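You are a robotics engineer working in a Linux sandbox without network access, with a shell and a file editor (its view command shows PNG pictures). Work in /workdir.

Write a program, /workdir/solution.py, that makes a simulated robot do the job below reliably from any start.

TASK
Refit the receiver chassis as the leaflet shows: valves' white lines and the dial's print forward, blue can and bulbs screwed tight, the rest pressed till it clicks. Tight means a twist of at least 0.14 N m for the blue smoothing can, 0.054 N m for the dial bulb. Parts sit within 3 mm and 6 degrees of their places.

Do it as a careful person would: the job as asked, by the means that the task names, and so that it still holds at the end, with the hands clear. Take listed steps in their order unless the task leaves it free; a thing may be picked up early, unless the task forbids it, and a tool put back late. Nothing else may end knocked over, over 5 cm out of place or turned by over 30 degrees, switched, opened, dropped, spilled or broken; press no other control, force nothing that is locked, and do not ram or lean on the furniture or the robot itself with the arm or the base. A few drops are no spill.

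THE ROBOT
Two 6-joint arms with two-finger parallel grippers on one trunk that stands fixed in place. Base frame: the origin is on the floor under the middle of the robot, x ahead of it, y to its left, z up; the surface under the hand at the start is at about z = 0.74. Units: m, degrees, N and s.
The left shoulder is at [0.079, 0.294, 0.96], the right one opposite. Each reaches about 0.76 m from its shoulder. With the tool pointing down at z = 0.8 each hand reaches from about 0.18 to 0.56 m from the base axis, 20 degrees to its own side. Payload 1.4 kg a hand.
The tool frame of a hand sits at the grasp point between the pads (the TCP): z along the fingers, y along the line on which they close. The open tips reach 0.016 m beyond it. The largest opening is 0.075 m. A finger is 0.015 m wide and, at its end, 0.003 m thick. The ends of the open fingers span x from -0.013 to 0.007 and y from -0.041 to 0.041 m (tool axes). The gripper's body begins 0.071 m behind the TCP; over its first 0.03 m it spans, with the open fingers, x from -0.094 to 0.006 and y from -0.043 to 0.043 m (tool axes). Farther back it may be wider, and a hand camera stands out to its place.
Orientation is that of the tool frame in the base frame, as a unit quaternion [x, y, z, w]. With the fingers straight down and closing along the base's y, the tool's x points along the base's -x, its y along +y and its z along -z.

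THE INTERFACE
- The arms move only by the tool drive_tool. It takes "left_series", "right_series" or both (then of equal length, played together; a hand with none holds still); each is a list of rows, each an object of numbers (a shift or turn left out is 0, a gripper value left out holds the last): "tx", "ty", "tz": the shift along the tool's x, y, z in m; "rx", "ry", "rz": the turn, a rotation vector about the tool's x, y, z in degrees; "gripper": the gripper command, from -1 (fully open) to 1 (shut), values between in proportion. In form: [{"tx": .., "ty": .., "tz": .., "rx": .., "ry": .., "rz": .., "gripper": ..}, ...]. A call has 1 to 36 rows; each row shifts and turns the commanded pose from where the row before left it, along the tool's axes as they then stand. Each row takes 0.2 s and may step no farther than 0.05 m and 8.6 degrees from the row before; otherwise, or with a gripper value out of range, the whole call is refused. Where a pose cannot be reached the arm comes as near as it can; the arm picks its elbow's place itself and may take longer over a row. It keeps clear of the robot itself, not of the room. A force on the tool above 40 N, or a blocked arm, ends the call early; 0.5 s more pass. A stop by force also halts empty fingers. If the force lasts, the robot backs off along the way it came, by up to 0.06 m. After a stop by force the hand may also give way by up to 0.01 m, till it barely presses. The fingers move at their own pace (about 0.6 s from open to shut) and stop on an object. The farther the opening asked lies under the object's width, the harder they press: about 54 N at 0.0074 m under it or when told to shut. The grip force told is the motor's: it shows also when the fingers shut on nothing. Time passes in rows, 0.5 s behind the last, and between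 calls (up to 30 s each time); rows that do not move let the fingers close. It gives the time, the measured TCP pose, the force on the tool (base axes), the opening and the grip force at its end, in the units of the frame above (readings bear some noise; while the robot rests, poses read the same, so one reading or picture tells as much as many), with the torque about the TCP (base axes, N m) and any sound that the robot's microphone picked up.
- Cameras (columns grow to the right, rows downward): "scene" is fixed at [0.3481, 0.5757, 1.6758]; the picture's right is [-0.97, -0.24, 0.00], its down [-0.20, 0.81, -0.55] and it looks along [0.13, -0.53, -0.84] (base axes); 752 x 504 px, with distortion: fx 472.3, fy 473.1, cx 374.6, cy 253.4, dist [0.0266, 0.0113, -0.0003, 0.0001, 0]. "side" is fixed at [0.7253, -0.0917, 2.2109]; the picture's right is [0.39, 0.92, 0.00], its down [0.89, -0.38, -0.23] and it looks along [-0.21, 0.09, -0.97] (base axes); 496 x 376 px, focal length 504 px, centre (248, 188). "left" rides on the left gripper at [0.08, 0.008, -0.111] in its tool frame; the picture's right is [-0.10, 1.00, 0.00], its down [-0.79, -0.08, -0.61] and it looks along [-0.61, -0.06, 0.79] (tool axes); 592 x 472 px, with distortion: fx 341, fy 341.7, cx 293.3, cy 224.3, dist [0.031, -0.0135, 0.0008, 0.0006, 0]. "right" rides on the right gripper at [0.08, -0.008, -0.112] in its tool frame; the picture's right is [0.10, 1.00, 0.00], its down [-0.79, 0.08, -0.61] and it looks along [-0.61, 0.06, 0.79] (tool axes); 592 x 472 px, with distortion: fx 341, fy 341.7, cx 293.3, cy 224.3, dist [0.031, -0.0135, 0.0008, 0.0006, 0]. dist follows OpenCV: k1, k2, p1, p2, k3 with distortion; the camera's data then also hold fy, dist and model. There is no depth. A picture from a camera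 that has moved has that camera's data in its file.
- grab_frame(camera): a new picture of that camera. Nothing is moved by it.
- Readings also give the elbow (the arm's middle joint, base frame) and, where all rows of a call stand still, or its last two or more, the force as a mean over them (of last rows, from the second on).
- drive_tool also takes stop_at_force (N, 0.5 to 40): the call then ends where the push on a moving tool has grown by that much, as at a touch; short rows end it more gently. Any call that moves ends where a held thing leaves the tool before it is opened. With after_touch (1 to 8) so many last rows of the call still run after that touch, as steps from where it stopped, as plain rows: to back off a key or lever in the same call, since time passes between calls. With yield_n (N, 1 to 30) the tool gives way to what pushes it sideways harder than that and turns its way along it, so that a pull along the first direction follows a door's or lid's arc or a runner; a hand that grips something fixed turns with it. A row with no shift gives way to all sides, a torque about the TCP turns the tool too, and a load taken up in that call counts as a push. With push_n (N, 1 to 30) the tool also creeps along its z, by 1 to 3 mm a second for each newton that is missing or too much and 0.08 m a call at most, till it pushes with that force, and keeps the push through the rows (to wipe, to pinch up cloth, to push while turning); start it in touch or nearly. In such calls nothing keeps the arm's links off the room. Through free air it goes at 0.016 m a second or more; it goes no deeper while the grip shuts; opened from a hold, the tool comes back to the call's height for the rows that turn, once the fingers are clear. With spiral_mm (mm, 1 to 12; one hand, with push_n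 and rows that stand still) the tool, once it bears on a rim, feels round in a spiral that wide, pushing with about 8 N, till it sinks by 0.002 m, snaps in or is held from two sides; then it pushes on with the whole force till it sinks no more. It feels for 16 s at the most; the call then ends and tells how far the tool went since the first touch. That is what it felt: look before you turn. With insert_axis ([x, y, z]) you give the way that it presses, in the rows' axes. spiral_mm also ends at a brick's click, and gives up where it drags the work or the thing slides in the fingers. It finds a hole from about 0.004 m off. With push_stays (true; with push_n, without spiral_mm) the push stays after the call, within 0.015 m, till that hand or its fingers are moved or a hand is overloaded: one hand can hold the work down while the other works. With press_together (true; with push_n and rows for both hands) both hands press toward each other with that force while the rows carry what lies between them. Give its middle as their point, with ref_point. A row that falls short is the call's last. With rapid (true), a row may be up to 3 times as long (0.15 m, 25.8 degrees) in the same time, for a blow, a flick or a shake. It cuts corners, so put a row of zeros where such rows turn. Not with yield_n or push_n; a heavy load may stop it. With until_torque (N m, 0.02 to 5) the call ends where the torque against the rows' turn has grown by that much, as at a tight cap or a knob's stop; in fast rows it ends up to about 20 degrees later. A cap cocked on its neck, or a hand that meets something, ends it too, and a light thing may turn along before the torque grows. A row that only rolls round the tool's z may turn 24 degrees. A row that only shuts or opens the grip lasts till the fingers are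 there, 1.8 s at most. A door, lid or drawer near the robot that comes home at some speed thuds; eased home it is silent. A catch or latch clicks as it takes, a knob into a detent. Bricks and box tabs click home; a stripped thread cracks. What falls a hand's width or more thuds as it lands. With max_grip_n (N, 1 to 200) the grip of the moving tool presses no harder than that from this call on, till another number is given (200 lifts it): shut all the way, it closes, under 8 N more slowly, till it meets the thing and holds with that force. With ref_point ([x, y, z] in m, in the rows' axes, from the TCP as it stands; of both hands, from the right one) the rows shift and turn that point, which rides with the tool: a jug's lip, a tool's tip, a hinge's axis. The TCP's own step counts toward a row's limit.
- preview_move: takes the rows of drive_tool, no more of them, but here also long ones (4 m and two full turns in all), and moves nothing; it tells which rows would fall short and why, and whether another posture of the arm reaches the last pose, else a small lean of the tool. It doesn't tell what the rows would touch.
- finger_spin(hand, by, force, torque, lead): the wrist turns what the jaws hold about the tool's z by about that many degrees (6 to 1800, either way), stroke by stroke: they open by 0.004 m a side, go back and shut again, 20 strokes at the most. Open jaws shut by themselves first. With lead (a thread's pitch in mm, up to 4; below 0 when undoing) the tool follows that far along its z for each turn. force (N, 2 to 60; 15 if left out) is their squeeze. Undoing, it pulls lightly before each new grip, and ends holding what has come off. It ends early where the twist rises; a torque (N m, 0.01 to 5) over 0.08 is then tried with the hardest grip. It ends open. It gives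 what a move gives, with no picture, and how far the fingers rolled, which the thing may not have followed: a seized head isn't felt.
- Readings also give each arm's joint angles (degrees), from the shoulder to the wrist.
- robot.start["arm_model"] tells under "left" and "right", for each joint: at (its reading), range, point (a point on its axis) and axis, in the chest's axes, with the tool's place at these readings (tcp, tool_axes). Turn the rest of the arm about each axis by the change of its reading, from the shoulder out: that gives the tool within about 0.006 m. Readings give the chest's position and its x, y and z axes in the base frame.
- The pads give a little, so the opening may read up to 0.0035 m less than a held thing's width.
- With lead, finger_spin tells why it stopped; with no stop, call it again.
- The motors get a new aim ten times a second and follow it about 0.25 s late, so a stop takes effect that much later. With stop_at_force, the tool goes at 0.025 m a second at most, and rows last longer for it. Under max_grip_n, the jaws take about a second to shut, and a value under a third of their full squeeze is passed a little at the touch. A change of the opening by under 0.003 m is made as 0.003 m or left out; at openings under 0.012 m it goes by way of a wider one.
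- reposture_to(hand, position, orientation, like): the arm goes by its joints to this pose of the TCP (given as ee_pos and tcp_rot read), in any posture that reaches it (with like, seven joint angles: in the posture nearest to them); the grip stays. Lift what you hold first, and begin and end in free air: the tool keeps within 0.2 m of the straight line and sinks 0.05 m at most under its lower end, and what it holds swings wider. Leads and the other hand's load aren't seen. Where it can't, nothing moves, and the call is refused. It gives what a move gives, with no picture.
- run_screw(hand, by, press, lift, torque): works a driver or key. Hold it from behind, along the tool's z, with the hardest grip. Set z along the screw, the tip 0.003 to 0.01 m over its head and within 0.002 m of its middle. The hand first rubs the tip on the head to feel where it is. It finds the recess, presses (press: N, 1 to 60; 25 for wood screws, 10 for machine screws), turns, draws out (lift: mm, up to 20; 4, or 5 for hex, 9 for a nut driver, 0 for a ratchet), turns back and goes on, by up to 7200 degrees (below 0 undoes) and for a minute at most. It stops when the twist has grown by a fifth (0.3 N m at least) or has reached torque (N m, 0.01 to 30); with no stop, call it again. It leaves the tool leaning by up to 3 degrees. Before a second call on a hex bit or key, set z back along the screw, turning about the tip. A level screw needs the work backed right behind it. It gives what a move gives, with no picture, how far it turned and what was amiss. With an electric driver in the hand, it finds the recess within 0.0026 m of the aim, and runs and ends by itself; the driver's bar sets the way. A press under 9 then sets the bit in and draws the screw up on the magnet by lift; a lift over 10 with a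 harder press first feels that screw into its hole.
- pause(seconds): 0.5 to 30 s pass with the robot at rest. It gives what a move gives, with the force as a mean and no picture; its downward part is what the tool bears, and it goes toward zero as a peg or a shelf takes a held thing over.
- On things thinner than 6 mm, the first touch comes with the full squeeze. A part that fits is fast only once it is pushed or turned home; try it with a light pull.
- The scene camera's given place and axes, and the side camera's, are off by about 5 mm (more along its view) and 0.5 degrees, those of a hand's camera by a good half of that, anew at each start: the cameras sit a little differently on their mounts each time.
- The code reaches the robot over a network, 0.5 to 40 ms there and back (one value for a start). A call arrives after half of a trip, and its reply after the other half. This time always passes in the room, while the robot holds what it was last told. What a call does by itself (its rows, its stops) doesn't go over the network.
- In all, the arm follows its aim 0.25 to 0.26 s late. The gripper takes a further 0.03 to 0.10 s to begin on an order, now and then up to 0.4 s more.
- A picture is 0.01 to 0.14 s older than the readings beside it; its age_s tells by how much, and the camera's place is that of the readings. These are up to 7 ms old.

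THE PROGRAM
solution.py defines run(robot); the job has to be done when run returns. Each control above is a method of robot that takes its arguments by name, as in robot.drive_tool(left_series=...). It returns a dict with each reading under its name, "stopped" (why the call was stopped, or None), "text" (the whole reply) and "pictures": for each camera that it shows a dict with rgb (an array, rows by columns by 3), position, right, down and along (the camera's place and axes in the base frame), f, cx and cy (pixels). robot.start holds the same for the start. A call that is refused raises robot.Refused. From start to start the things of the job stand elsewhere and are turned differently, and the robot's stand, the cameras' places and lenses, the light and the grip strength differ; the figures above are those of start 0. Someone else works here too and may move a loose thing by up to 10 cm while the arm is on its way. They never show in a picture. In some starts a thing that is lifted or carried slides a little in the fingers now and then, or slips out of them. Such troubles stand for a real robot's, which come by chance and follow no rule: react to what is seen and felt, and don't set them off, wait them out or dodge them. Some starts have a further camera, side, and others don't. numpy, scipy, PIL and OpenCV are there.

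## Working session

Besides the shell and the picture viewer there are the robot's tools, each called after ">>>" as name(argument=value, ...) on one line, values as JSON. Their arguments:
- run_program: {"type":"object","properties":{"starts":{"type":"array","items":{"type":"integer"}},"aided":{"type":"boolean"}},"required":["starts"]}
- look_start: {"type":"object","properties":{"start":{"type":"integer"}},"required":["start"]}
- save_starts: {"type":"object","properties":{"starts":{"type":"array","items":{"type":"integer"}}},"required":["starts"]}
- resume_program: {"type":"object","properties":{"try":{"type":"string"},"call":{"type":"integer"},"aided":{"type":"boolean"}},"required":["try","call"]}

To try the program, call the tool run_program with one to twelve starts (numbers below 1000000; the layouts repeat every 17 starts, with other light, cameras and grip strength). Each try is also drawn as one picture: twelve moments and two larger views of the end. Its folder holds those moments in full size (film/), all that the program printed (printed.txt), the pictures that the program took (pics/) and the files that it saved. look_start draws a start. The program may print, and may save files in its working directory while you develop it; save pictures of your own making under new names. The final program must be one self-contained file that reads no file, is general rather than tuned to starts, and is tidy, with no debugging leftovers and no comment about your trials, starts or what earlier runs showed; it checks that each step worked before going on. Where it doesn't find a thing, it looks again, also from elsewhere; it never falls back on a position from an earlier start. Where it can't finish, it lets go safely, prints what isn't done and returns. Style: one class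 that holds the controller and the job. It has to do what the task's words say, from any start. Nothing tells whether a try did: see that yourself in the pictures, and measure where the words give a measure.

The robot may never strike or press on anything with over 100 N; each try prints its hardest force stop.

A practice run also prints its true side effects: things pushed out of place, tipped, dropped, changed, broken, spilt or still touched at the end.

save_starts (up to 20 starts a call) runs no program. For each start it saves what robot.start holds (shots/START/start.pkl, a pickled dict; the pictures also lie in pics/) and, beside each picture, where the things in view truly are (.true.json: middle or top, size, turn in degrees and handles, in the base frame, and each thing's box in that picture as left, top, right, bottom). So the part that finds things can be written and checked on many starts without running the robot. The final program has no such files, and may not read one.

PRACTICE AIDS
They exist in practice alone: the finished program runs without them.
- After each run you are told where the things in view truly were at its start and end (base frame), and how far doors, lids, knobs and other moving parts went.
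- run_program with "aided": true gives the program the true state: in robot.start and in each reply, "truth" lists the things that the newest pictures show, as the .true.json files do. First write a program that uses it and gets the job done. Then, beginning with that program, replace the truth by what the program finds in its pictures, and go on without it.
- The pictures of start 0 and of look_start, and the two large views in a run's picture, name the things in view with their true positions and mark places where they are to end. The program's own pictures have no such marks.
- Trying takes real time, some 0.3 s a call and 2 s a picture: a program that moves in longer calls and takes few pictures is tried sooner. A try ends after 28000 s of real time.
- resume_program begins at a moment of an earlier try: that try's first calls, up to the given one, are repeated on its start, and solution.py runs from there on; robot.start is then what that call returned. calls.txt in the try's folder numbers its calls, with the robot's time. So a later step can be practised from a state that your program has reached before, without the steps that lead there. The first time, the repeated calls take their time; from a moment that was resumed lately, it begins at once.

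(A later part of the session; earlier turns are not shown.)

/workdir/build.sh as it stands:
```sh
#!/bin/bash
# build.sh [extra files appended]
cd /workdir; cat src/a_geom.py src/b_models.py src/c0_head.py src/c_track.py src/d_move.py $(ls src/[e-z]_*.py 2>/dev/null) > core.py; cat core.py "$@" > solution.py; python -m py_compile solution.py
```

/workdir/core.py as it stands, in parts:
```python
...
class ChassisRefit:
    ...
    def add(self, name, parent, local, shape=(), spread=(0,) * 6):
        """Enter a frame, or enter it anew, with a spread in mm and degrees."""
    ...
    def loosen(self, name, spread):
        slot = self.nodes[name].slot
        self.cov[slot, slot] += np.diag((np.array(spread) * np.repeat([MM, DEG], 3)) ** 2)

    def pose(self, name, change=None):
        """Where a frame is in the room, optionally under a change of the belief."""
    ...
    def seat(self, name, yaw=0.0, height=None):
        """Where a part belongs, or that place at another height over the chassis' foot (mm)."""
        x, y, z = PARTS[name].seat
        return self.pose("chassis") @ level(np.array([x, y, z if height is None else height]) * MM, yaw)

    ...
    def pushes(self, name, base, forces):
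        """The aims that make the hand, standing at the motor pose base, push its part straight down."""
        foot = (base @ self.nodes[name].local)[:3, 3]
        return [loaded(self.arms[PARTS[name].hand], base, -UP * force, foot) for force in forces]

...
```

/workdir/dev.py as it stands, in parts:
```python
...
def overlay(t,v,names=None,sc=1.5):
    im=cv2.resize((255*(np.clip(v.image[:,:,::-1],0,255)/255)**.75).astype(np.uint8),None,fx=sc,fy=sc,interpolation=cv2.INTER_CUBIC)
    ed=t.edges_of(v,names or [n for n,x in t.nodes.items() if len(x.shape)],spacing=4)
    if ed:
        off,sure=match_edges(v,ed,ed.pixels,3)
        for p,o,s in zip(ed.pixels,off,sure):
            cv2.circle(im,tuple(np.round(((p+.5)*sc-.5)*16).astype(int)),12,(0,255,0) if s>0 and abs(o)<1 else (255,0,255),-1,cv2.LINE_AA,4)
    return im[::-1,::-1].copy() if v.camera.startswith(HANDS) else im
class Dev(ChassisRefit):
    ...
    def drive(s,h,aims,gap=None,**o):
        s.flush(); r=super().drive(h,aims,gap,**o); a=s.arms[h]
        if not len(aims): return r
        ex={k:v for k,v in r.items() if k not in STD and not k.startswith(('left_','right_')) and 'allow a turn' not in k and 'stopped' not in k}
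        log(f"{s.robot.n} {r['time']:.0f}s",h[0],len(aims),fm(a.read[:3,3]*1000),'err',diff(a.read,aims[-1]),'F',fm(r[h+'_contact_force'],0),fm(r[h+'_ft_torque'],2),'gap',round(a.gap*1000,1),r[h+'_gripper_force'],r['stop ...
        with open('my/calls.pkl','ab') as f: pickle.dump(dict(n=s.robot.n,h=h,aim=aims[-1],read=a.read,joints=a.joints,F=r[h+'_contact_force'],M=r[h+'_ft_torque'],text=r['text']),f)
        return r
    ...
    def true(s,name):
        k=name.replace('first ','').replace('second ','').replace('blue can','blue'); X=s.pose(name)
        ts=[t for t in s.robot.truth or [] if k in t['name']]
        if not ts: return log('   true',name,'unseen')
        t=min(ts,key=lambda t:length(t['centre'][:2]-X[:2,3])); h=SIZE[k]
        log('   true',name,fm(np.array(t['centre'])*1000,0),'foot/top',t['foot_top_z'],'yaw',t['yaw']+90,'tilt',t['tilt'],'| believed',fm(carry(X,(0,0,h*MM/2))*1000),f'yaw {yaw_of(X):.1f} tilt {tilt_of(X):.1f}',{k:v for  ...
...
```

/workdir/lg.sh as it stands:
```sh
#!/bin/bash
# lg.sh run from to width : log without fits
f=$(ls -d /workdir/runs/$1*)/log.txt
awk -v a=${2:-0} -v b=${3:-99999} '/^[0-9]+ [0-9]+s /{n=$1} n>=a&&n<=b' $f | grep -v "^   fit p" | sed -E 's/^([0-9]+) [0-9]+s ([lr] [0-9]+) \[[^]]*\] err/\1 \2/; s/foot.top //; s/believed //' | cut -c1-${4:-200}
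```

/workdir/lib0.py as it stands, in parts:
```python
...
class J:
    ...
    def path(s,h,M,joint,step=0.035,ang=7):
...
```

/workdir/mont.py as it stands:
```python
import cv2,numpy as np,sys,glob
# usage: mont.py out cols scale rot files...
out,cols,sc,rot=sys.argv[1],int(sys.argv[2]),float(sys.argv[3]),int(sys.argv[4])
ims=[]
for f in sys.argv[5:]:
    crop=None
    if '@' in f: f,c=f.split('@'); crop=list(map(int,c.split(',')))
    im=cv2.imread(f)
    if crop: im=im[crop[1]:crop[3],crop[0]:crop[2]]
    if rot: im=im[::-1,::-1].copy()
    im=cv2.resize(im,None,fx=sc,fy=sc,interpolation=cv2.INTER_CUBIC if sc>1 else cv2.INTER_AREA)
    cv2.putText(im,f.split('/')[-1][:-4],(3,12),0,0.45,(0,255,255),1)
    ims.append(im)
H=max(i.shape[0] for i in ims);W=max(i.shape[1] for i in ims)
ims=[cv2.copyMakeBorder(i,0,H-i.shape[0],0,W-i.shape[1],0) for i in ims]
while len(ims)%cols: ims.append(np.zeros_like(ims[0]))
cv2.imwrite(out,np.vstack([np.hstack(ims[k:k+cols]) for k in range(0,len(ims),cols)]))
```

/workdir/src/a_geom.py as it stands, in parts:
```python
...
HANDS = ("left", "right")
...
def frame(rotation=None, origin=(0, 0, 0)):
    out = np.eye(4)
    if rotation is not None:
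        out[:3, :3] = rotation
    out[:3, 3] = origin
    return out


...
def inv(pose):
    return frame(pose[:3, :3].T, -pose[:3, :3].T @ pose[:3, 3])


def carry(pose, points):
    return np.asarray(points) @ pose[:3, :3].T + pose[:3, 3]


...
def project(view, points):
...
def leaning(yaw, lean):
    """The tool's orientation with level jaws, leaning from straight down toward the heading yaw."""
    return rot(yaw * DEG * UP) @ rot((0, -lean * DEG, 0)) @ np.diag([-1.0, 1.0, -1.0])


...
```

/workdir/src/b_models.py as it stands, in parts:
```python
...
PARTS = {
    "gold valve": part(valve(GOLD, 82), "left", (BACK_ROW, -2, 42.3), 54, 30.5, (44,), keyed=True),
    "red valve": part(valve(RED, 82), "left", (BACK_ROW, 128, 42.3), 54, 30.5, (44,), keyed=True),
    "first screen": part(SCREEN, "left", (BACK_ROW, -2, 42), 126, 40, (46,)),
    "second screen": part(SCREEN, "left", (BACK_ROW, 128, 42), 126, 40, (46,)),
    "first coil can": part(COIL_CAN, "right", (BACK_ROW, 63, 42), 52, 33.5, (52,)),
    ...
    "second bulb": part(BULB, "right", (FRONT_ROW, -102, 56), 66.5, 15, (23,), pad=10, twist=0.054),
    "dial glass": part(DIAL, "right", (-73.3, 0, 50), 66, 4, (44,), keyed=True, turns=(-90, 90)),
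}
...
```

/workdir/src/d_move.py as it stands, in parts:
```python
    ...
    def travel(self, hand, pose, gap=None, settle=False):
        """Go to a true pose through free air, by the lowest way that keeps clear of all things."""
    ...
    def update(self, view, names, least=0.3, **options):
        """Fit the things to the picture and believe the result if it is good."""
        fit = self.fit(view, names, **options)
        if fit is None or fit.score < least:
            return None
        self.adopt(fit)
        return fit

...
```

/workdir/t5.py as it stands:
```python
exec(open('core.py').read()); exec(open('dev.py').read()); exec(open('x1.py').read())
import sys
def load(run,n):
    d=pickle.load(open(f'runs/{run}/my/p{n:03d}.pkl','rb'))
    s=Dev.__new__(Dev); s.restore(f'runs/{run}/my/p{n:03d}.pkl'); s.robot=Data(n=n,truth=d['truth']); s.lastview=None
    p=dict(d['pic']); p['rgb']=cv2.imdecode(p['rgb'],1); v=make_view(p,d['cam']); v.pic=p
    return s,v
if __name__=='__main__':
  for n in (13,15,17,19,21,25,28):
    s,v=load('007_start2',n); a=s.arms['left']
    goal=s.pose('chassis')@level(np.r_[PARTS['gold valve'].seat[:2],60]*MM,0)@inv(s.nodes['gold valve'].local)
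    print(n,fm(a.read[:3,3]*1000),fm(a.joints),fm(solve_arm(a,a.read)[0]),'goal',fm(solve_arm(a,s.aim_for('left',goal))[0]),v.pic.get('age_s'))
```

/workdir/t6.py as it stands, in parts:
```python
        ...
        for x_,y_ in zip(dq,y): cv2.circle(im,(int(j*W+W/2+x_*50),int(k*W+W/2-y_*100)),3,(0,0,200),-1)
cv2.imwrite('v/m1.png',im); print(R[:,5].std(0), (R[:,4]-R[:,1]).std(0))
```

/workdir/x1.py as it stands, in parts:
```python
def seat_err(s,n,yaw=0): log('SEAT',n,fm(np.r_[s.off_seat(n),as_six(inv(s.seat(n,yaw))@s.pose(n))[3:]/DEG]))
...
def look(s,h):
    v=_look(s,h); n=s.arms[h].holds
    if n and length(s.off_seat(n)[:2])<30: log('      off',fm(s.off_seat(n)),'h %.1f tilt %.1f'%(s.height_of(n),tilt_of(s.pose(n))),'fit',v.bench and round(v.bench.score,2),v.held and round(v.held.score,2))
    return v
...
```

```bash
cd /workdir && ./lg.sh 014 | grep -v "^[0-9].*[0-9]  $\|regrip"
```

```text
=== tuning drum (call 11)
PLAN tuning drum 5 -105.0 -135.0 0.0 0.27
      off [0.7 0.3 23.9] h 94.9 tilt 0.6 fit 0.73 0.4
=== hover (call 20)
      off [-0.5 2.4 16.8] h 87.8 tilt 0.4 fit 0.74 0.5
      off [1.7 1.5 16.5] h 87.5 tilt 0.2 fit 0.73 0.47
      off [-0.3 2.6 12.8] h 83.8 tilt 0.1 fit 0.73 0.52
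      off [1.6 1.0 17.8] h 88.8 tilt 0.2 fit 0.73 0.45
      off [1.2 1.8 16.7] h 87.7 tilt 0.1 fit 0.73 0.48
      off [1.6 1.6 11.4] h 82.4 tilt 0.4 fit 0.74 0.51
      off [-0.8 0.8 14.1] h 85.1 tilt 0.1 fit 0.73 0.49
      off [0.0 0.8 15.8] h 86.8 tilt 0.1 fit 0.74 0.48
      off [0.6 1.1 15.7] h 86.7 tilt 0.2 fit 0.74 0.47
      off [-0.1 0.7 13.2] h 84.2 tilt 0.2 fit 0.74 0.5
      off [-0.9 0.1 15.7] h 86.7 tilt 0.3 fit 0.74 0.47
      off [-0.2 -0.4 1.5] h 72.5 tilt 0.2 fit 0.74 0.54
ENTER True
   true tuning drum [521 125 825] [0.812, 0.837] yaw 227.0 tilt 1 | [522.4 124.5 824.5] yaw -132.4 tilt 0.2 
=== lowered (call 44)
46 l 15 [0.4 -3.3 2.1 -0.1 0.2 -0.3] F [-1 1 2] [0.05 0.13 0.00] gap 48.6 54.4  {'heard': 'snap'}
CLICK True
      off [-0.1 -0.4 0.2] h 71.2 tilt 0.6 fit 0.74 0.55
SEAT tuning drum [-0.0 -0.4 0.2 -0.3 -0.5 0.1]
   true tuning drum [522 125 823] [0.811, 0.835] yaw 227.0 tilt 0 | [522.6 124.5 823.2] yaw -132.3 tilt 0.6 
=== blue can (call 51)
PLAN blue can 15 90.0 90.0 150.0 0.69
      off [1.1 -1.2 25.5] h 67.5 tilt 0.6 fit 0.6 0.55
=== hover (call 60)
      off [-1.0 -0.2 15.4] h 57.4 tilt 0.0 fit 0.61 0.5
      off [1.8 -2.3 17.5] h 59.5 tilt 0.3 fit 0.6 0.51
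      off [-1.4 -0.8 11.1] h 53.1 tilt 0.2 fit 0.61 0.47
      off [-0.1 -0.8 16.4] h 58.4 tilt 0.0 fit 0.61 0.48
      off [0.4 -0.2 5.0] h 47.0 tilt 0.2 fit 0.61 0.35
ENTER True
   true blue can [533 -133 823] [0.788, 0.858] yaw 93.0 tilt 0 | [534.6 -133.1 822.0] yaw 92.9 tilt 0.2 
=== lowered (call 70)
      off [-1.1 0.2 4.5] h 46.5 tilt 1.0 fit 0.59 None
   true blue can [533 -133 822] [0.787, 0.857] yaw -57.0 tilt 0 | [533.7 -132.5 821.5] yaw -57.2 tilt 1.0 
   true blue can [533 -133 822] [0.787, 0.857] yaw -57.0 tilt 0 | [534.3 -132.7 821.7] yaw 92.6 tilt 0.2 
      off [-1.3 1.2 5.0] h 47.0 tilt 0.9 fit 0.59 0.42
   true blue can [533 -133 821] [0.786, 0.856] yaw 155.0 tilt 0 | [533.3 -131.9 822.0] yaw -57.3 tilt 0.9 
   true blue can [533 -133 821] [0.786, 0.856] yaw 155.0 tilt 0 | [534.2 -132.9 821.4] yaw 92.6 tilt 0.2 
      off [-1.1 1.0 4.2] h 46.2 tilt 0.9 fit 0.61 0.44
   true blue can [533 -133 821] [0.786, 0.856] yaw 4.0 tilt 0 | [533.5 -132.1 821.2] yaw -57.7 tilt 0.9 
   true blue can [533 -133 821] [0.786, 0.856] yaw 4.0 tilt 0 | [534.2 -132.8 820.6] yaw 92.6 tilt 0.1 
      off [-0.9 0.9 3.6] h 45.6 tilt 0.6 fit 0.61 0.44
   true blue can [533 -133 820] [0.785, 0.855] yaw 216.0 tilt 0 | [533.5 -132.1 820.6] yaw -57.3 tilt 0.6 
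   true blue can [533 -133 820] [0.785, 0.855] yaw 216.0 tilt 0 | [534.2 -132.9 820.1] yaw 92.6 tilt 0.1 
      off [-1.0 0.8 3.0] h 45.0 tilt 0.7 fit 0.6 0.45
   true blue can [533 -133 819] [0.784, 0.855] yaw 66.0 tilt 0 | [533.5 -132.2 820.0] yaw -57.4 tilt 0.7 
   true blue can [533 -133 819] [0.784, 0.854] yaw 66.0 tilt 0 | [534.1 -132.9 819.4] yaw 92.6 tilt 0.1 
      off [-0.8 0.8 2.3] h 44.3 tilt 0.6 fit 0.62 0.47
   true blue can [533 -133 819] [0.784, 0.854] yaw -83.0 tilt 0 | [533.5 -132.3 819.3] yaw -57.7 tilt 0.6 
   true blue can [533 -133 819] [0.784, 0.854] yaw -83.0 tilt 0 | [534.1 -132.8 818.7] yaw 92.6 tilt 0.2 
      off [-0.8 0.8 1.7] h 43.7 tilt 0.6 fit 0.62 0.47
   true blue can [533 -133 818] [0.783, 0.853] yaw 127.0 tilt 0 | [533.5 -132.2 818.7] yaw -57.7 tilt 0.6 
   true blue can [533 -133 818] [0.783, 0.853] yaw 127.0 tilt 0 | [534.1 -132.9 818.1] yaw 92.6 tilt 0.1 
=== voltage plug (call 113)
PLAN voltage plug 0 15.0 7.5 0.0 0.31
      off [-0.1 -1.2 24.2] h 66.2 tilt 0.3 fit 0.57 None
=== hover (call 124)
      off [0.6 0.0 12.0] h 54.0 tilt 0.2 fit 0.56 None
      off [-0.7 -0.6 4.8] h 46.8 tilt 0.3 fit 0.55 None
ENTER True
   true voltage plug [472 -148 801] [0.788, 0.813] yaw 9.0 tilt 0 | [471.9 -148.2 799.3] yaw 9.8 tilt 0.3 
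=== lowered (call 128)
CLICK False
      off [-0.8 -0.7 2.9] h 44.9 tilt 0.4 fit 0.56 None
SEAT voltage plug [-0.8 -0.7 2.9 -0.3 0.2 -2.2]
   true voltage plug [472 -147 797] [0.784, 0.809] yaw 7.0 tilt 0 | [471.9 -148.2 797.4] yaw 7.9 tilt 0.4 
=== second bulb (call 137)
PLAN second bulb 0 90.0 90.0 180.0 0.65
      off [2.4 3.9 26.7] h 82.7 tilt 0.5 fit 0.62 None
=== hover (call 146)
      off [-1.0 -1.2 13.4] h 69.4 tilt 0.2 fit 0.56 None
      off [1.6 -0.6 15.6] h 71.6 tilt 0.3 fit 0.58 None
      off [-0.2 -2.4 13.3] h 69.3 tilt 0.2 fit 0.55 None
      off [-1.3 -0.7 13.0] h 69.0 tilt 0.2 fit 0.56 None
      off [-0.4 -0.3 3.0] h 59.0 tilt 0.4 fit 0.54 None
ENTER True
   true second bulb [470 -108 815] [0.8, 0.831] yaw 93.0 tilt 0 | [470.5 -108.0 814.5] yaw 92.9 tilt 0.4 
=== lowered (call 156)
      off [0.0 -0.5 1.7] h 57.7 tilt 1.3 fit 0.5 None
   true second bulb [470 -108 814] [0.799, 0.83] yaw -87.0 tilt 0 | [470.9 -107.7 813.2] yaw -87.8 tilt 1.3 
   true second bulb [470 -108 814] [0.799, 0.83] yaw -87.0 tilt 0 | [470.8 -107.6 813.2] yaw 92.6 tilt 0.0 
      off [-0.0 0.3 0.4] h 56.4 tilt 1.2 fit 0.5 None
   true second bulb [470 -108 814] [0.798, 0.829] yaw 95.0 tilt 0 | [470.8 -107.0 811.9] yaw -87.3 tilt 1.2 
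   true second bulb [470 -108 814] [0.798, 0.829] yaw 95.0 tilt 0 | [470.8 -107.6 811.9] yaw 92.6 tilt 0.0 
      off [-0.2 -0.4 -0.5] h 55.5 tilt 1.4 fit 0.51 None
   true second bulb [470 -108 813] [0.797, 0.828] yaw -81.0 tilt 0 | [470.7 -107.6 811.0] yaw -87.5 tilt 1.4 
   true second bulb [470 -108 813] [0.797, 0.828] yaw -81.0 tilt 0 | [470.8 -107.6 811.0] yaw 92.6 tilt 0.0 
      off [-0.2 0.3 -1.8] h 54.2 tilt 1.8 fit 0.51 None
   true second bulb [470 -108 812] [0.796, 0.827] yaw 108.0 tilt 0 | [470.6 -106.8 809.7] yaw -87.5 tilt 1.8 
   true second bulb [470 -108 812] [0.796, 0.827] yaw 108.0 tilt 0 | [470.8 -107.6 809.7] yaw 92.6 tilt 0.0 
      off [0.0 10.5 -3.3] h 52.7 tilt 0.4 fit 0.53 None
   true second bulb [470 -108 812] [0.796, 0.827] yaw 101.0 tilt 0 | [470.3 -97.0 808.2] yaw -87.2 tilt 0.4 
   true second bulb [470 -108 812] [0.796, 0.827] yaw 101.0 tilt 0 | [470.8 -107.6 808.2] yaw 92.6 tilt 0.0 
      off [0.1 6.8 -6.2] h 49.8 tilt 0.9 fit 0.51 None
   true second bulb [470 -108 812] [0.796, 0.827] yaw 99.0 tilt 0 | [470.5 -100.6 805.3] yaw -87.1 tilt 0.9 
   true second bulb [470 -108 812] [0.796, 0.827] yaw 99.0 tilt 0 | [470.8 -107.6 805.3] yaw 92.6 tilt 0.0 
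      off [0.1 3.5 -8.3] h 47.7 tilt 1.2 fit 0.51 None
   true second bulb [470 -108 812] [0.796, 0.827] yaw 99.0 tilt 0 | [470.5 -103.8 803.2] yaw -87.4 tilt 1.2 
   true second bulb [470 -108 812] [0.796, 0.827] yaw 99.0 tilt 0 | [470.8 -107.6 803.2] yaw 92.6 tilt 0.0 
=== dial glass (call 199)
PLAN dial glass 10 90 0 0.0 0.87
      off [13.8 0.6 29.5] h 79.5 tilt 1.5 fit 0.74 0.4
=== hover (call 212)
      off [0.3 -0.7 20.8] h 70.8 tilt 0.2 fit 0.72 0.4
      off [-0.9 -2.6 17.1] h 67.1 tilt 0.5 fit 0.72 0.4
      off [-0.1 -0.7 20.6] h 70.6 tilt 0.2 fit 0.73 0.4
      off [-0.5 -2.2 2.0] h 52.0 tilt 0.8 fit 0.71 0.4
ENTER True
   true dial glass [464 -7 821] [0.793, 0.849] yaw 2.0 tilt 0 | [463.8 -7.7 820.0] yaw 3.0 tilt 0.8 
=== lowered (call 220)
CLICK False
      off [-0.1 -2.1 -6.9] h 43.1 tilt 2.0 fit 0.7 0.44
SEAT dial glass [0.0 -2.1 -6.9 -2.0 -0.2 0.3]
   true dial glass [463 -7 810] [0.782, 0.838] yaw 2.0 tilt 0 | [464.1 -6.9 811.1] yaw 2.9 tilt 2.0 
```

```bash
cd /workdir && ./lg.sh 014 129 135 | grep "^1"; ./lg.sh 014 221 227 | grep "^2"; cat > zo.py <<'EOF'
# zo.py cols scale half overlay(0/1) run:n[:name] ... : crops around a part (upright), to v/m1.png
from t5 import *
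import glob
cols,sc,half,ov=int(sys.argv[1]),float(sys.argv[2]),int(sys.argv[3]),int(sys.argv[4]); ims=[]
for a in sys.argv[5:]:
    r,n,*nm=a.split(':'); run=os.path.basename(glob.glob(f'runs/{r}*')[0]); s,v=load(run,int(n))
    h=v.camera.split()[0]; nm=[k for k in s.nodes if k.startswith(nm[0].replace('_',' '))][0] if nm else s.arms[h].holds
    c=project(v,carry(inv(s.pose(v.camera))@s.pose(nm),s.nodes[nm].shape[-1].centre)) if nm else np.array([296.,200])
    if ov: im=cv2.imread(f'runs/{run}/my/o{int(n):03d}.jpg'); k=1.5
    else:
        im=(255*(v.pic['rgb'][:,:,::-1]/255)**.75).astype(np.uint8); k=1
        if h in HANDS: im=im[::-1,::-1]
    if h in HANDS: c=np.array(v.size.shape[::-1])-1-c
    M=np.array([[sc/k,0,(half-c[0])*sc],[0,sc/k,(half-c[1])*sc]]); im=cv2.warpAffine(np.ascontiguousarray(im),M,(int(2*half*sc),)*2,flags=cv2.INTER_CUBIC)
    cv2.putText(im,a,(3,14),0,.5,(0,255,255)); ims.append(im)
while len(ims)%cols: ims.append(0*ims[0])
cv2.imwrite('v/m1.png',np.vstack([np.hstack(ims[k:k+cols]) for k in range(0,len(ims),cols)]))
EOF
python zo.py 5 2.4 75 0 014:115:voltage 014:124 014:134 014:137:voltage 014:139:second_bulb 014:146 014:156 014:161:second_bulb 014:60 014:20; cp v/m1.png v/m2.png; python mont.py v/m1.png 3 0.6 0 runs/014_start2/my/o{201,212,220}.jpg
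```

```text
129 r 11 [-2.1 2.0 6.4 -0.2 0.1 -0.5] F [6 2 2] [0.11 -0.11 -0.03] gap 20.3 55.0  
130 r 15 [-2.0 1.5 6.5 -0.2 0.2 -0.3] F [-3 -1 0] [-0.03 0.01 0.00] gap 20.3 54.7  
131 r 18 [-2.3 1.9 5.2 -0.3 0.2 -1.5] F [-3 -2 1] [0.24 -0.38 -0.24] gap 20.3 55.2  
132 r 22 [-2.6 1.8 4.8 -0.2 0.2 -1.6] F [-8 -3 1] [0.30 -0.62 -0.30] gap 20.3 55.1  
133 r 25 [-2.6 1.9 4.7 -0.2 0.1 -1.9] F [-5 -2 -0] [0.28 -0.30 -0.35] gap 20.3 55.3  
135 r 1 [-2.0 1.2 4.5 -0.2 0.1 -0.8] F [-2 -1 1] [-0.02 0.04 -0.05] gap 35.3 0.1  
221 r 11 [-1.5 2.2 -4.7 -0.7 -0.0 0.1] F [-6 -5 -1] [0.01 -0.06 0.06] gap 3.5 55.2  
222 r 15 [-1.8 3.5 -4.7 -0.5 -0.3 -0.1] F [6 5 -1] [-0.03 0.02 0.13] gap 3.5 54.5  
223 r 18 [-1.8 2.7 -3.2 -0.4 -0.1 0.0] F [-5 -3 -3] [0.00 -0.02 0.02] gap 3.5 55.0  
224 r 22 [-2.2 3.6 -2.5 -0.4 -0.1 0.2] F [7 6 -0] [0.01 0.04 0.03] gap 3.5 55.2  
225 r 25 [-1.1 2.5 -4.0 -0.3 -0.2 -0.1] F [8 5 -1] [-0.03 -0.02 -0.03] gap 3.5 55.4  
227 r 1 [-3.5 2.7 -3.4 -0.5 0.0 -0.2] F [-1 -0 -0] [-0.01 -0.01 0.03] gap 18.5 0.0  Traceback (most recent call last):
  File "/workdir/zo.py", line 6, in <module>
    r,n,*nm=a.split(':'); run=os.path.basename(glob.glob(f'runs/{r}*')[0]); s,v=load(run,int(n))
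                                                                                ~~~~^^^^^^^^^^^^
  File "/workdir/t5.py", line 4, in load
    d=pickle.load(open(f'runs/{run}/my/p{n:03d}.pkl','rb'))
                  ~~~~^^^^^^^^^^^^^^^^^^^^^^^^^^^^^^^^^^^^
FileNotFoundError: [Errno 2] No such file or directory: 'runs/014_start2/my/p161.pkl'
```

View /workdir/v/m2.png

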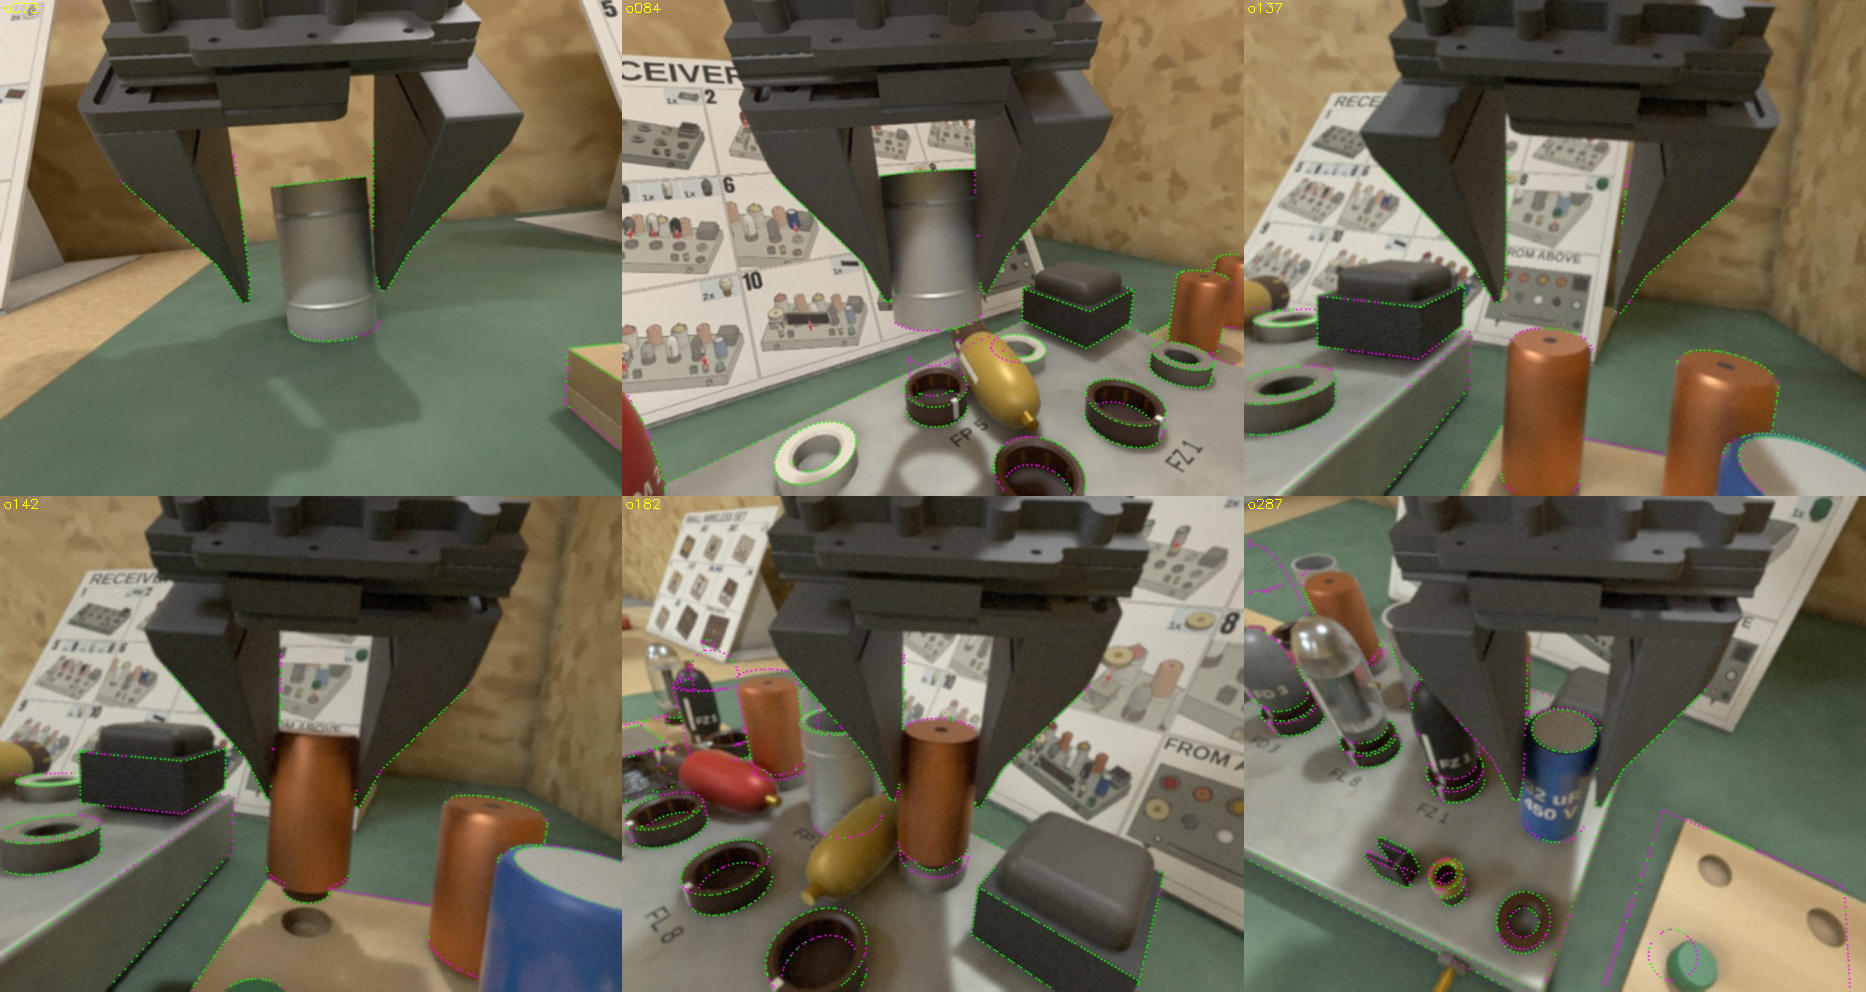

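View /workdir/v/m1.png

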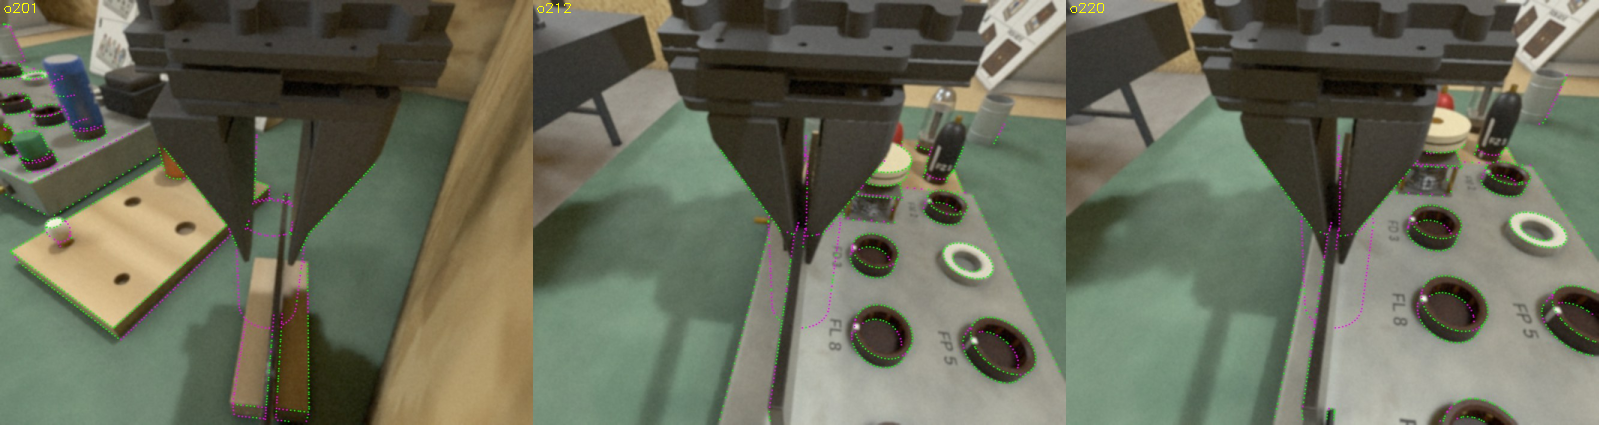

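```bash
cd /workdir && rm -f v/m1.png v/m2.png; sed -i "s/^import glob/import glob\nif os.path.exists('v\/m1.png'): os.remove('v\/m1.png')/; s/s,v=load(run,int(n))/n=min(k for k in (int(f[-7:-4]) for f in glob.glob(f'runs\/{run}\/my\/p*.pkl')) if k>=int(n)); s,v=load(run,int(n))/" zo.py; python zo.py 5 2.4 70 0 014:115:voltage 014:124 014:134 014:137:voltage 014:139:second_bulb 014:146 014:156 014:161:second_bulb 014:60 014:20
```

```text
(no output)
```

View /workdir/v/m1.png

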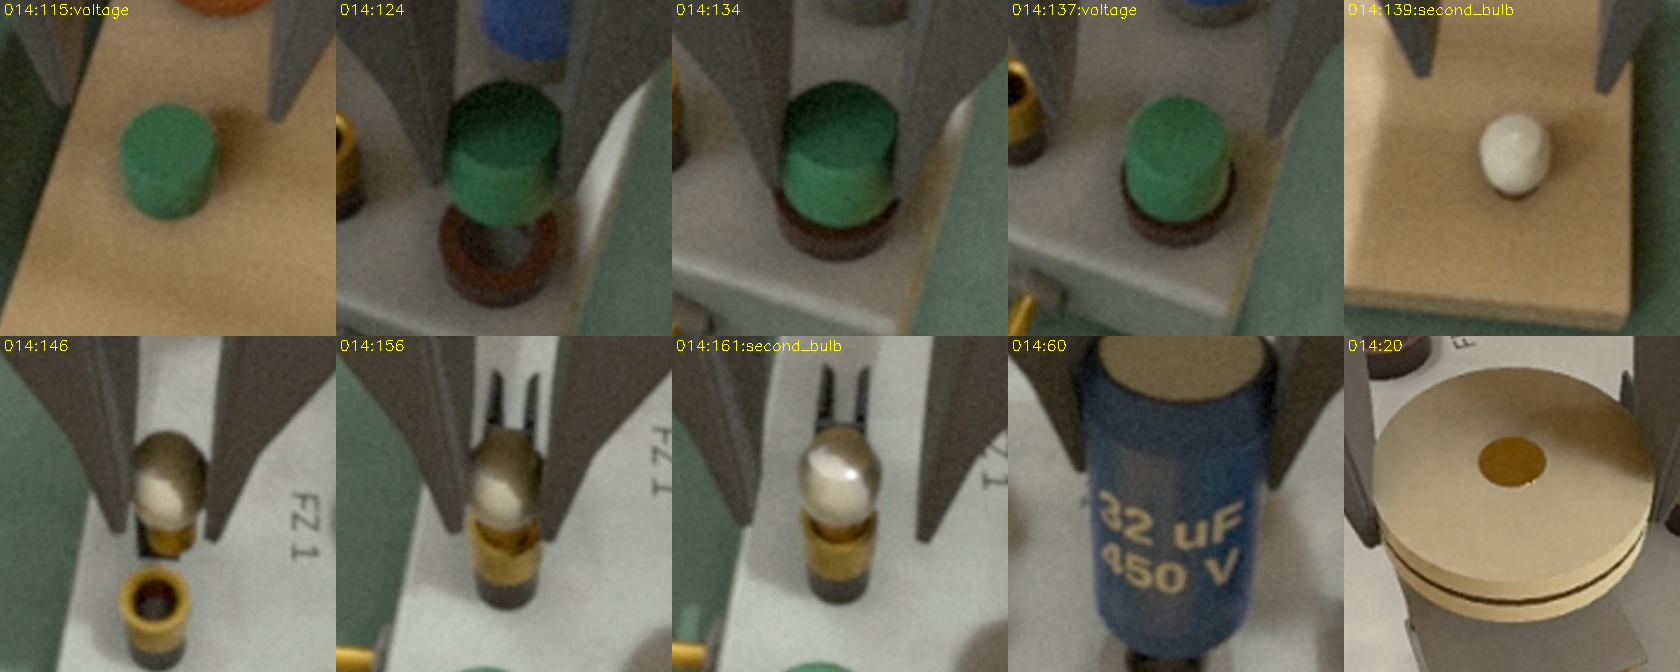

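```bash
cd /workdir && grep -c heard runs/014_start2/log.txt; ./lg.sh 014 217 220 | grep "^2"; ls runs/014_start2/film | tail -4; python -c "
import cv2
im=cv2.imread('runs/014_start2/film.png'); print(im.shape); h=im.shape[0]; cv2.imwrite('v/m1.png',im[int(h*.55):])"
```

```text
1
217 r 7 [-2.6 3.4 0.1 -0.5 0.1 -0.3] F [-0 -1 0] [0.06 -0.01 0.01] gap 3.5 55.6  
219 r 15 [0.9 5.3 0.3 0.1 -0.9 0.1] F [-1 -1 -1] [0.02 -0.03 0.04] gap 3.5 54.3  
08_282s.png
09_341s.png
10_429s.png
11_523s.png
(1000, 1280, 3)
```

View /workdir/v/m1.png

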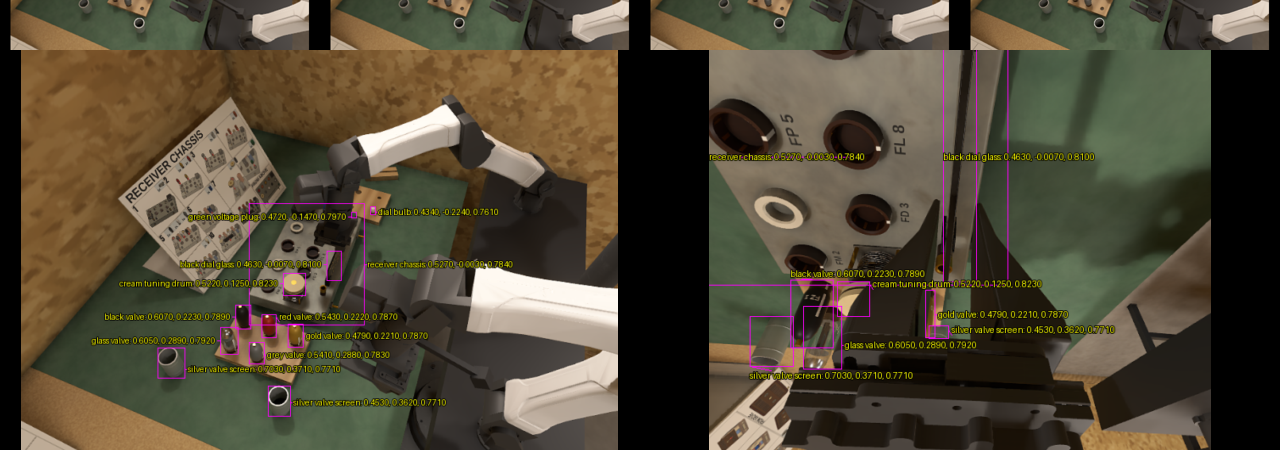

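```bash
cd /workdir && sed -i 's/(-73.3, 0, 50), 66/(-73.3, 0, 42), 66/' src/b_models.py && cat > x2.py <<'EOF'
def run(robot):
    s=Dev(robot,'014_start2',220); h='right'; a=s.arms[h]; n='dial glass'
    for k in ('blue can','second bulb'): s.add(k,'chassis',inv(s.pose('chassis'))@s.seat(k),PARTS[k].shape)
    s.travel('left',frame(leaning(-20,20),(.37,.1,.84)),.075,settle=True)
    def both():
        s.loosen(n,(1,2,1,1,1,0)); s.look(h); v=s.look('left'); s.update(v,[n]); seat_err(s,n); s.true(n)
    both()
    base=a.read
    for F in (1,2,3,4,6,8,10,13):
        s.drive(h,s.pushes(n,base,[F,F]))
        if F in (2,4,8,13): both()
    s.drive(h,s.pushes(n,base,[8,4,1]))
EOF
sed -i "s/h\[0\],len(aims),fm(a.read\[:3,3\]\*1000),'err',diff(a.read,aims\[-1\])/h[0],len(aims),fm(a.read[:3,3]*1000),'err','z%.1f'%(a.read[2,3]*1000),diff(a.read,aims[-1])/" dev.py; ./build.sh dev.py x1.py x2.py
```

```text
(no output)
```

>>> resume_program(try="014_start2", call=220, aided=true)

```text
start 2: the program ran to its end; ended at 516 s after 20 calls; force stops 0; side effects: rc dial is still touched; picture: runs/015_start2/film.png
truly, at the start (base frame, m): receiver chassis middle [0.528, -0.003, 0.784], turned -87.0 degrees; black dial glass middle [0.461, -0.401, 0.774], turned -154.0 degrees; red valve middle [0.543, 0.222, 0.787], turned -64.0 degrees; gold valve middle [0.479, 0.221, 0.787], turned -124.0 degrees; grey valve middle [0.541, 0.288, 0.783], turned -79.0 degrees; glass valve middle [0.605, 0.289, 0.792], turned -104.0 degrees; black valve middle [0.607, 0.223, 0.789], turned -49.0 degrees; cream tuning drum middle [0.477, 0.287, 0.758], turned -89.0 degrees; copper coil can middle [0.562, -0.226, 0.779], turned -91.0 degrees; silver valve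 screen middle [0.453, 0.362, 0.771], turned -93.0 degrees; copper coil can middle [0.561, -0.292, 0.779], turned -91.0 degrees; silver valve screen middle [0.703, 0.371, 0.771], turned -78.0 degrees; blue smoothing can middle [0.497, -0.291, 0.781], turned -91.0 degrees; green voltage plug middle [0.498, -0.225, 0.758], turned -91.0 degrees; dial bulb middle [0.434, -0.223, 0.761], turned -91.0 degrees; dial bulb middle [0.433, -0.289, 0.761], turned -91.0 degrees
truly, at the end (base frame, m): receiver chassis middle [0.527, -0.003, 0.784], turned -87.0 degrees; black dial glass middle [0.464, -0.006, 0.81], turned -88.0 degrees; red valve middle [0.543, 0.222, 0.787], turned -64.0 degrees; gold valve middle [0.479, 0.221, 0.787], turned -124.0 degrees; grey valve middle [0.541, 0.288, 0.783], turned -79.0 degrees; glass valve middle [0.605, 0.289, 0.792], turned -104.0 degrees; black valve middle [0.607, 0.223, 0.789], turned -49.0 degrees; cream tuning drum middle [0.522, 0.125, 0.823], turned 137.0 degrees; copper coil can middle [0.561, -0.226, 0.779], turned -95.0 degrees; silver valve screen middle [0.453, 0.362, 0.771], turned -93.0 degrees; copper coil can middle [0.561, -0.292, 0.779], turned -91.0 degrees; silver valve screen middle [0.703, 0.371, 0.771], turned -78.0 degrees; blue smoothing can middle [0.533, -0.133, 0.818], turned 75.0 degrees; green voltage plug middle [0.472, -0.147, 0.797], turned -83.0 degrees; dial bulb middle [0.434, -0.224, 0.761], turned -91.0 degrees; dial bulb middle [0.47, -0.108, 0.812], turned 9.0 degrees
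```

```bash
cd /workdir && ./lg.sh 015; rm -f v/m1.png; python mont.py v/m1.png 2 1 0 runs/015_start2/my/o{223,235}.jpg
```

```text
221 l 16 z840.1 [0.0 0.1 1.0 -0.0 -0.2 -0.1] F [-1 0 -0] [-0.06 -0.11 0.00] gap 74.9 0.1  
      off [-0.2 -2.1 4.1] h 46.1 tilt 2.0 fit 0.48 0.62
SEAT dial glass [0.6 -0.7 6.0 0.2 0.1 0.4]
   true dial glass [464 -7 816] [0.787, 0.844] yaw 2.0 tilt 1 | [464.8 -6.6 816.0] yaw 3.0 tilt 0.2 
224 r 2 z832.0 [1.1 3.8 1.8 0.1 -0.8 -0.0] F [1 0 0] [0.03 -0.01 0.04] gap 3.5 55.3  
225 r 2 z828.6 [3.2 3.2 2.1 0.1 -1.1 -0.1] F [6 5 -1] [-0.06 -0.02 0.02] gap 3.5 55.3  
      off [1.1 -1.7 0.7] h 42.7 tilt 1.7 fit 0.7 0.58
SEAT dial glass [0.6 -1.0 0.3 -0.7 0.1 0.3]
   true dial glass [464 -7 810] [0.782, 0.839] yaw 2.0 tilt 1 | [464.8 -6.5 810.3] yaw 2.9 tilt 0.7 
228 r 2 z827.7 [4.0 3.9 4.8 0.4 -1.4 -0.1] F [-7 -5 -1] [0.07 -0.08 0.04] gap 3.5 54.6  
229 r 2 z827.8 [5.0 6.1 8.6 0.8 -1.7 -0.1] F [-0 -1 2] [0.15 -0.04 0.07] gap 3.5 54.9  
      off [0.8 -0.9 0.2] h 42.2 tilt 2.1 fit 0.7 0.61
SEAT dial glass [0.4 -1.0 0.3 -0.9 0.4 0.3]
   true dial glass [464 -6 810] [0.782, 0.838] yaw 2.0 tilt 1 | [464.8 -6.3 810.3] yaw 2.9 tilt 1.0 
232 r 2 z827.7 [7.9 8.1 15.7 1.4 -2.6 -0.1] F [3 0 2] [0.21 -0.06 0.10] gap 3.5 55.1  {'right hand out of reach, approached as far as the arm can': 'row 1 (row 1: the arm would meet the other arm; sho
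233 r 2 z827.7 [10.9 10.1 22.8 2.0 -3.5 -0.1] F [2 1 2] [0.15 -0.03 0.08] gap 3.5 54.3  {'right hand out of reach, approached as far as the arm can': 'row 1 (row 1: the arm would meet the other arm; s
      off [0.6 -1.8 0.4] h 42.4 tilt 2.0 fit 0.7 0.61
SEAT dial glass [0.4 -1.0 0.3 -0.9 0.4 0.3]
   true dial glass [464 -6 810] [0.782, 0.838] yaw 2.0 tilt 1 | [464.7 -6.4 810.3] yaw 2.9 tilt 1.0 
236 r 2 z827.7 [13.8 12.3 29.8 2.6 -4.3 -0.1] F [3 0 2] [0.12 -0.04 0.12] gap 3.5 54.7  {'right hand out of reach, approached as far as the arm can': 'row 1 (row 1: the arm would meet the other arm; s
237 r 2 z827.7 [18.5 15.6 40.2 3.5 -5.6 -0.1] F [2 2 2] [0.17 -0.03 0.10] gap 3.5 54.9  {'right hand out of reach, approached as far as the arm can': 'row 1 (row 1: the arm would meet the other arm; s
      off [0.5 -1.3 0.4] h 42.4 tilt 2.0 fit 0.71 0.6
SEAT dial glass [0.4 -0.9 0.1 -0.6 0.4 0.2]
   true dial glass [464 -6 810] [0.782, 0.838] yaw 2.0 tilt 1 | [464.7 -6.4 810.1] yaw 2.8 tilt 0.7 
240 r 3 z827.7 [1.0 3.2 -2.5 -0.2 -0.4 -0.0] F [1 2 2] [0.11 -0.03 0.10] gap 3.5 54.8  {'right hand out of reach, approached as far as the arm can': 'row 1 (row 1: the arm would meet the other arm; sh
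```

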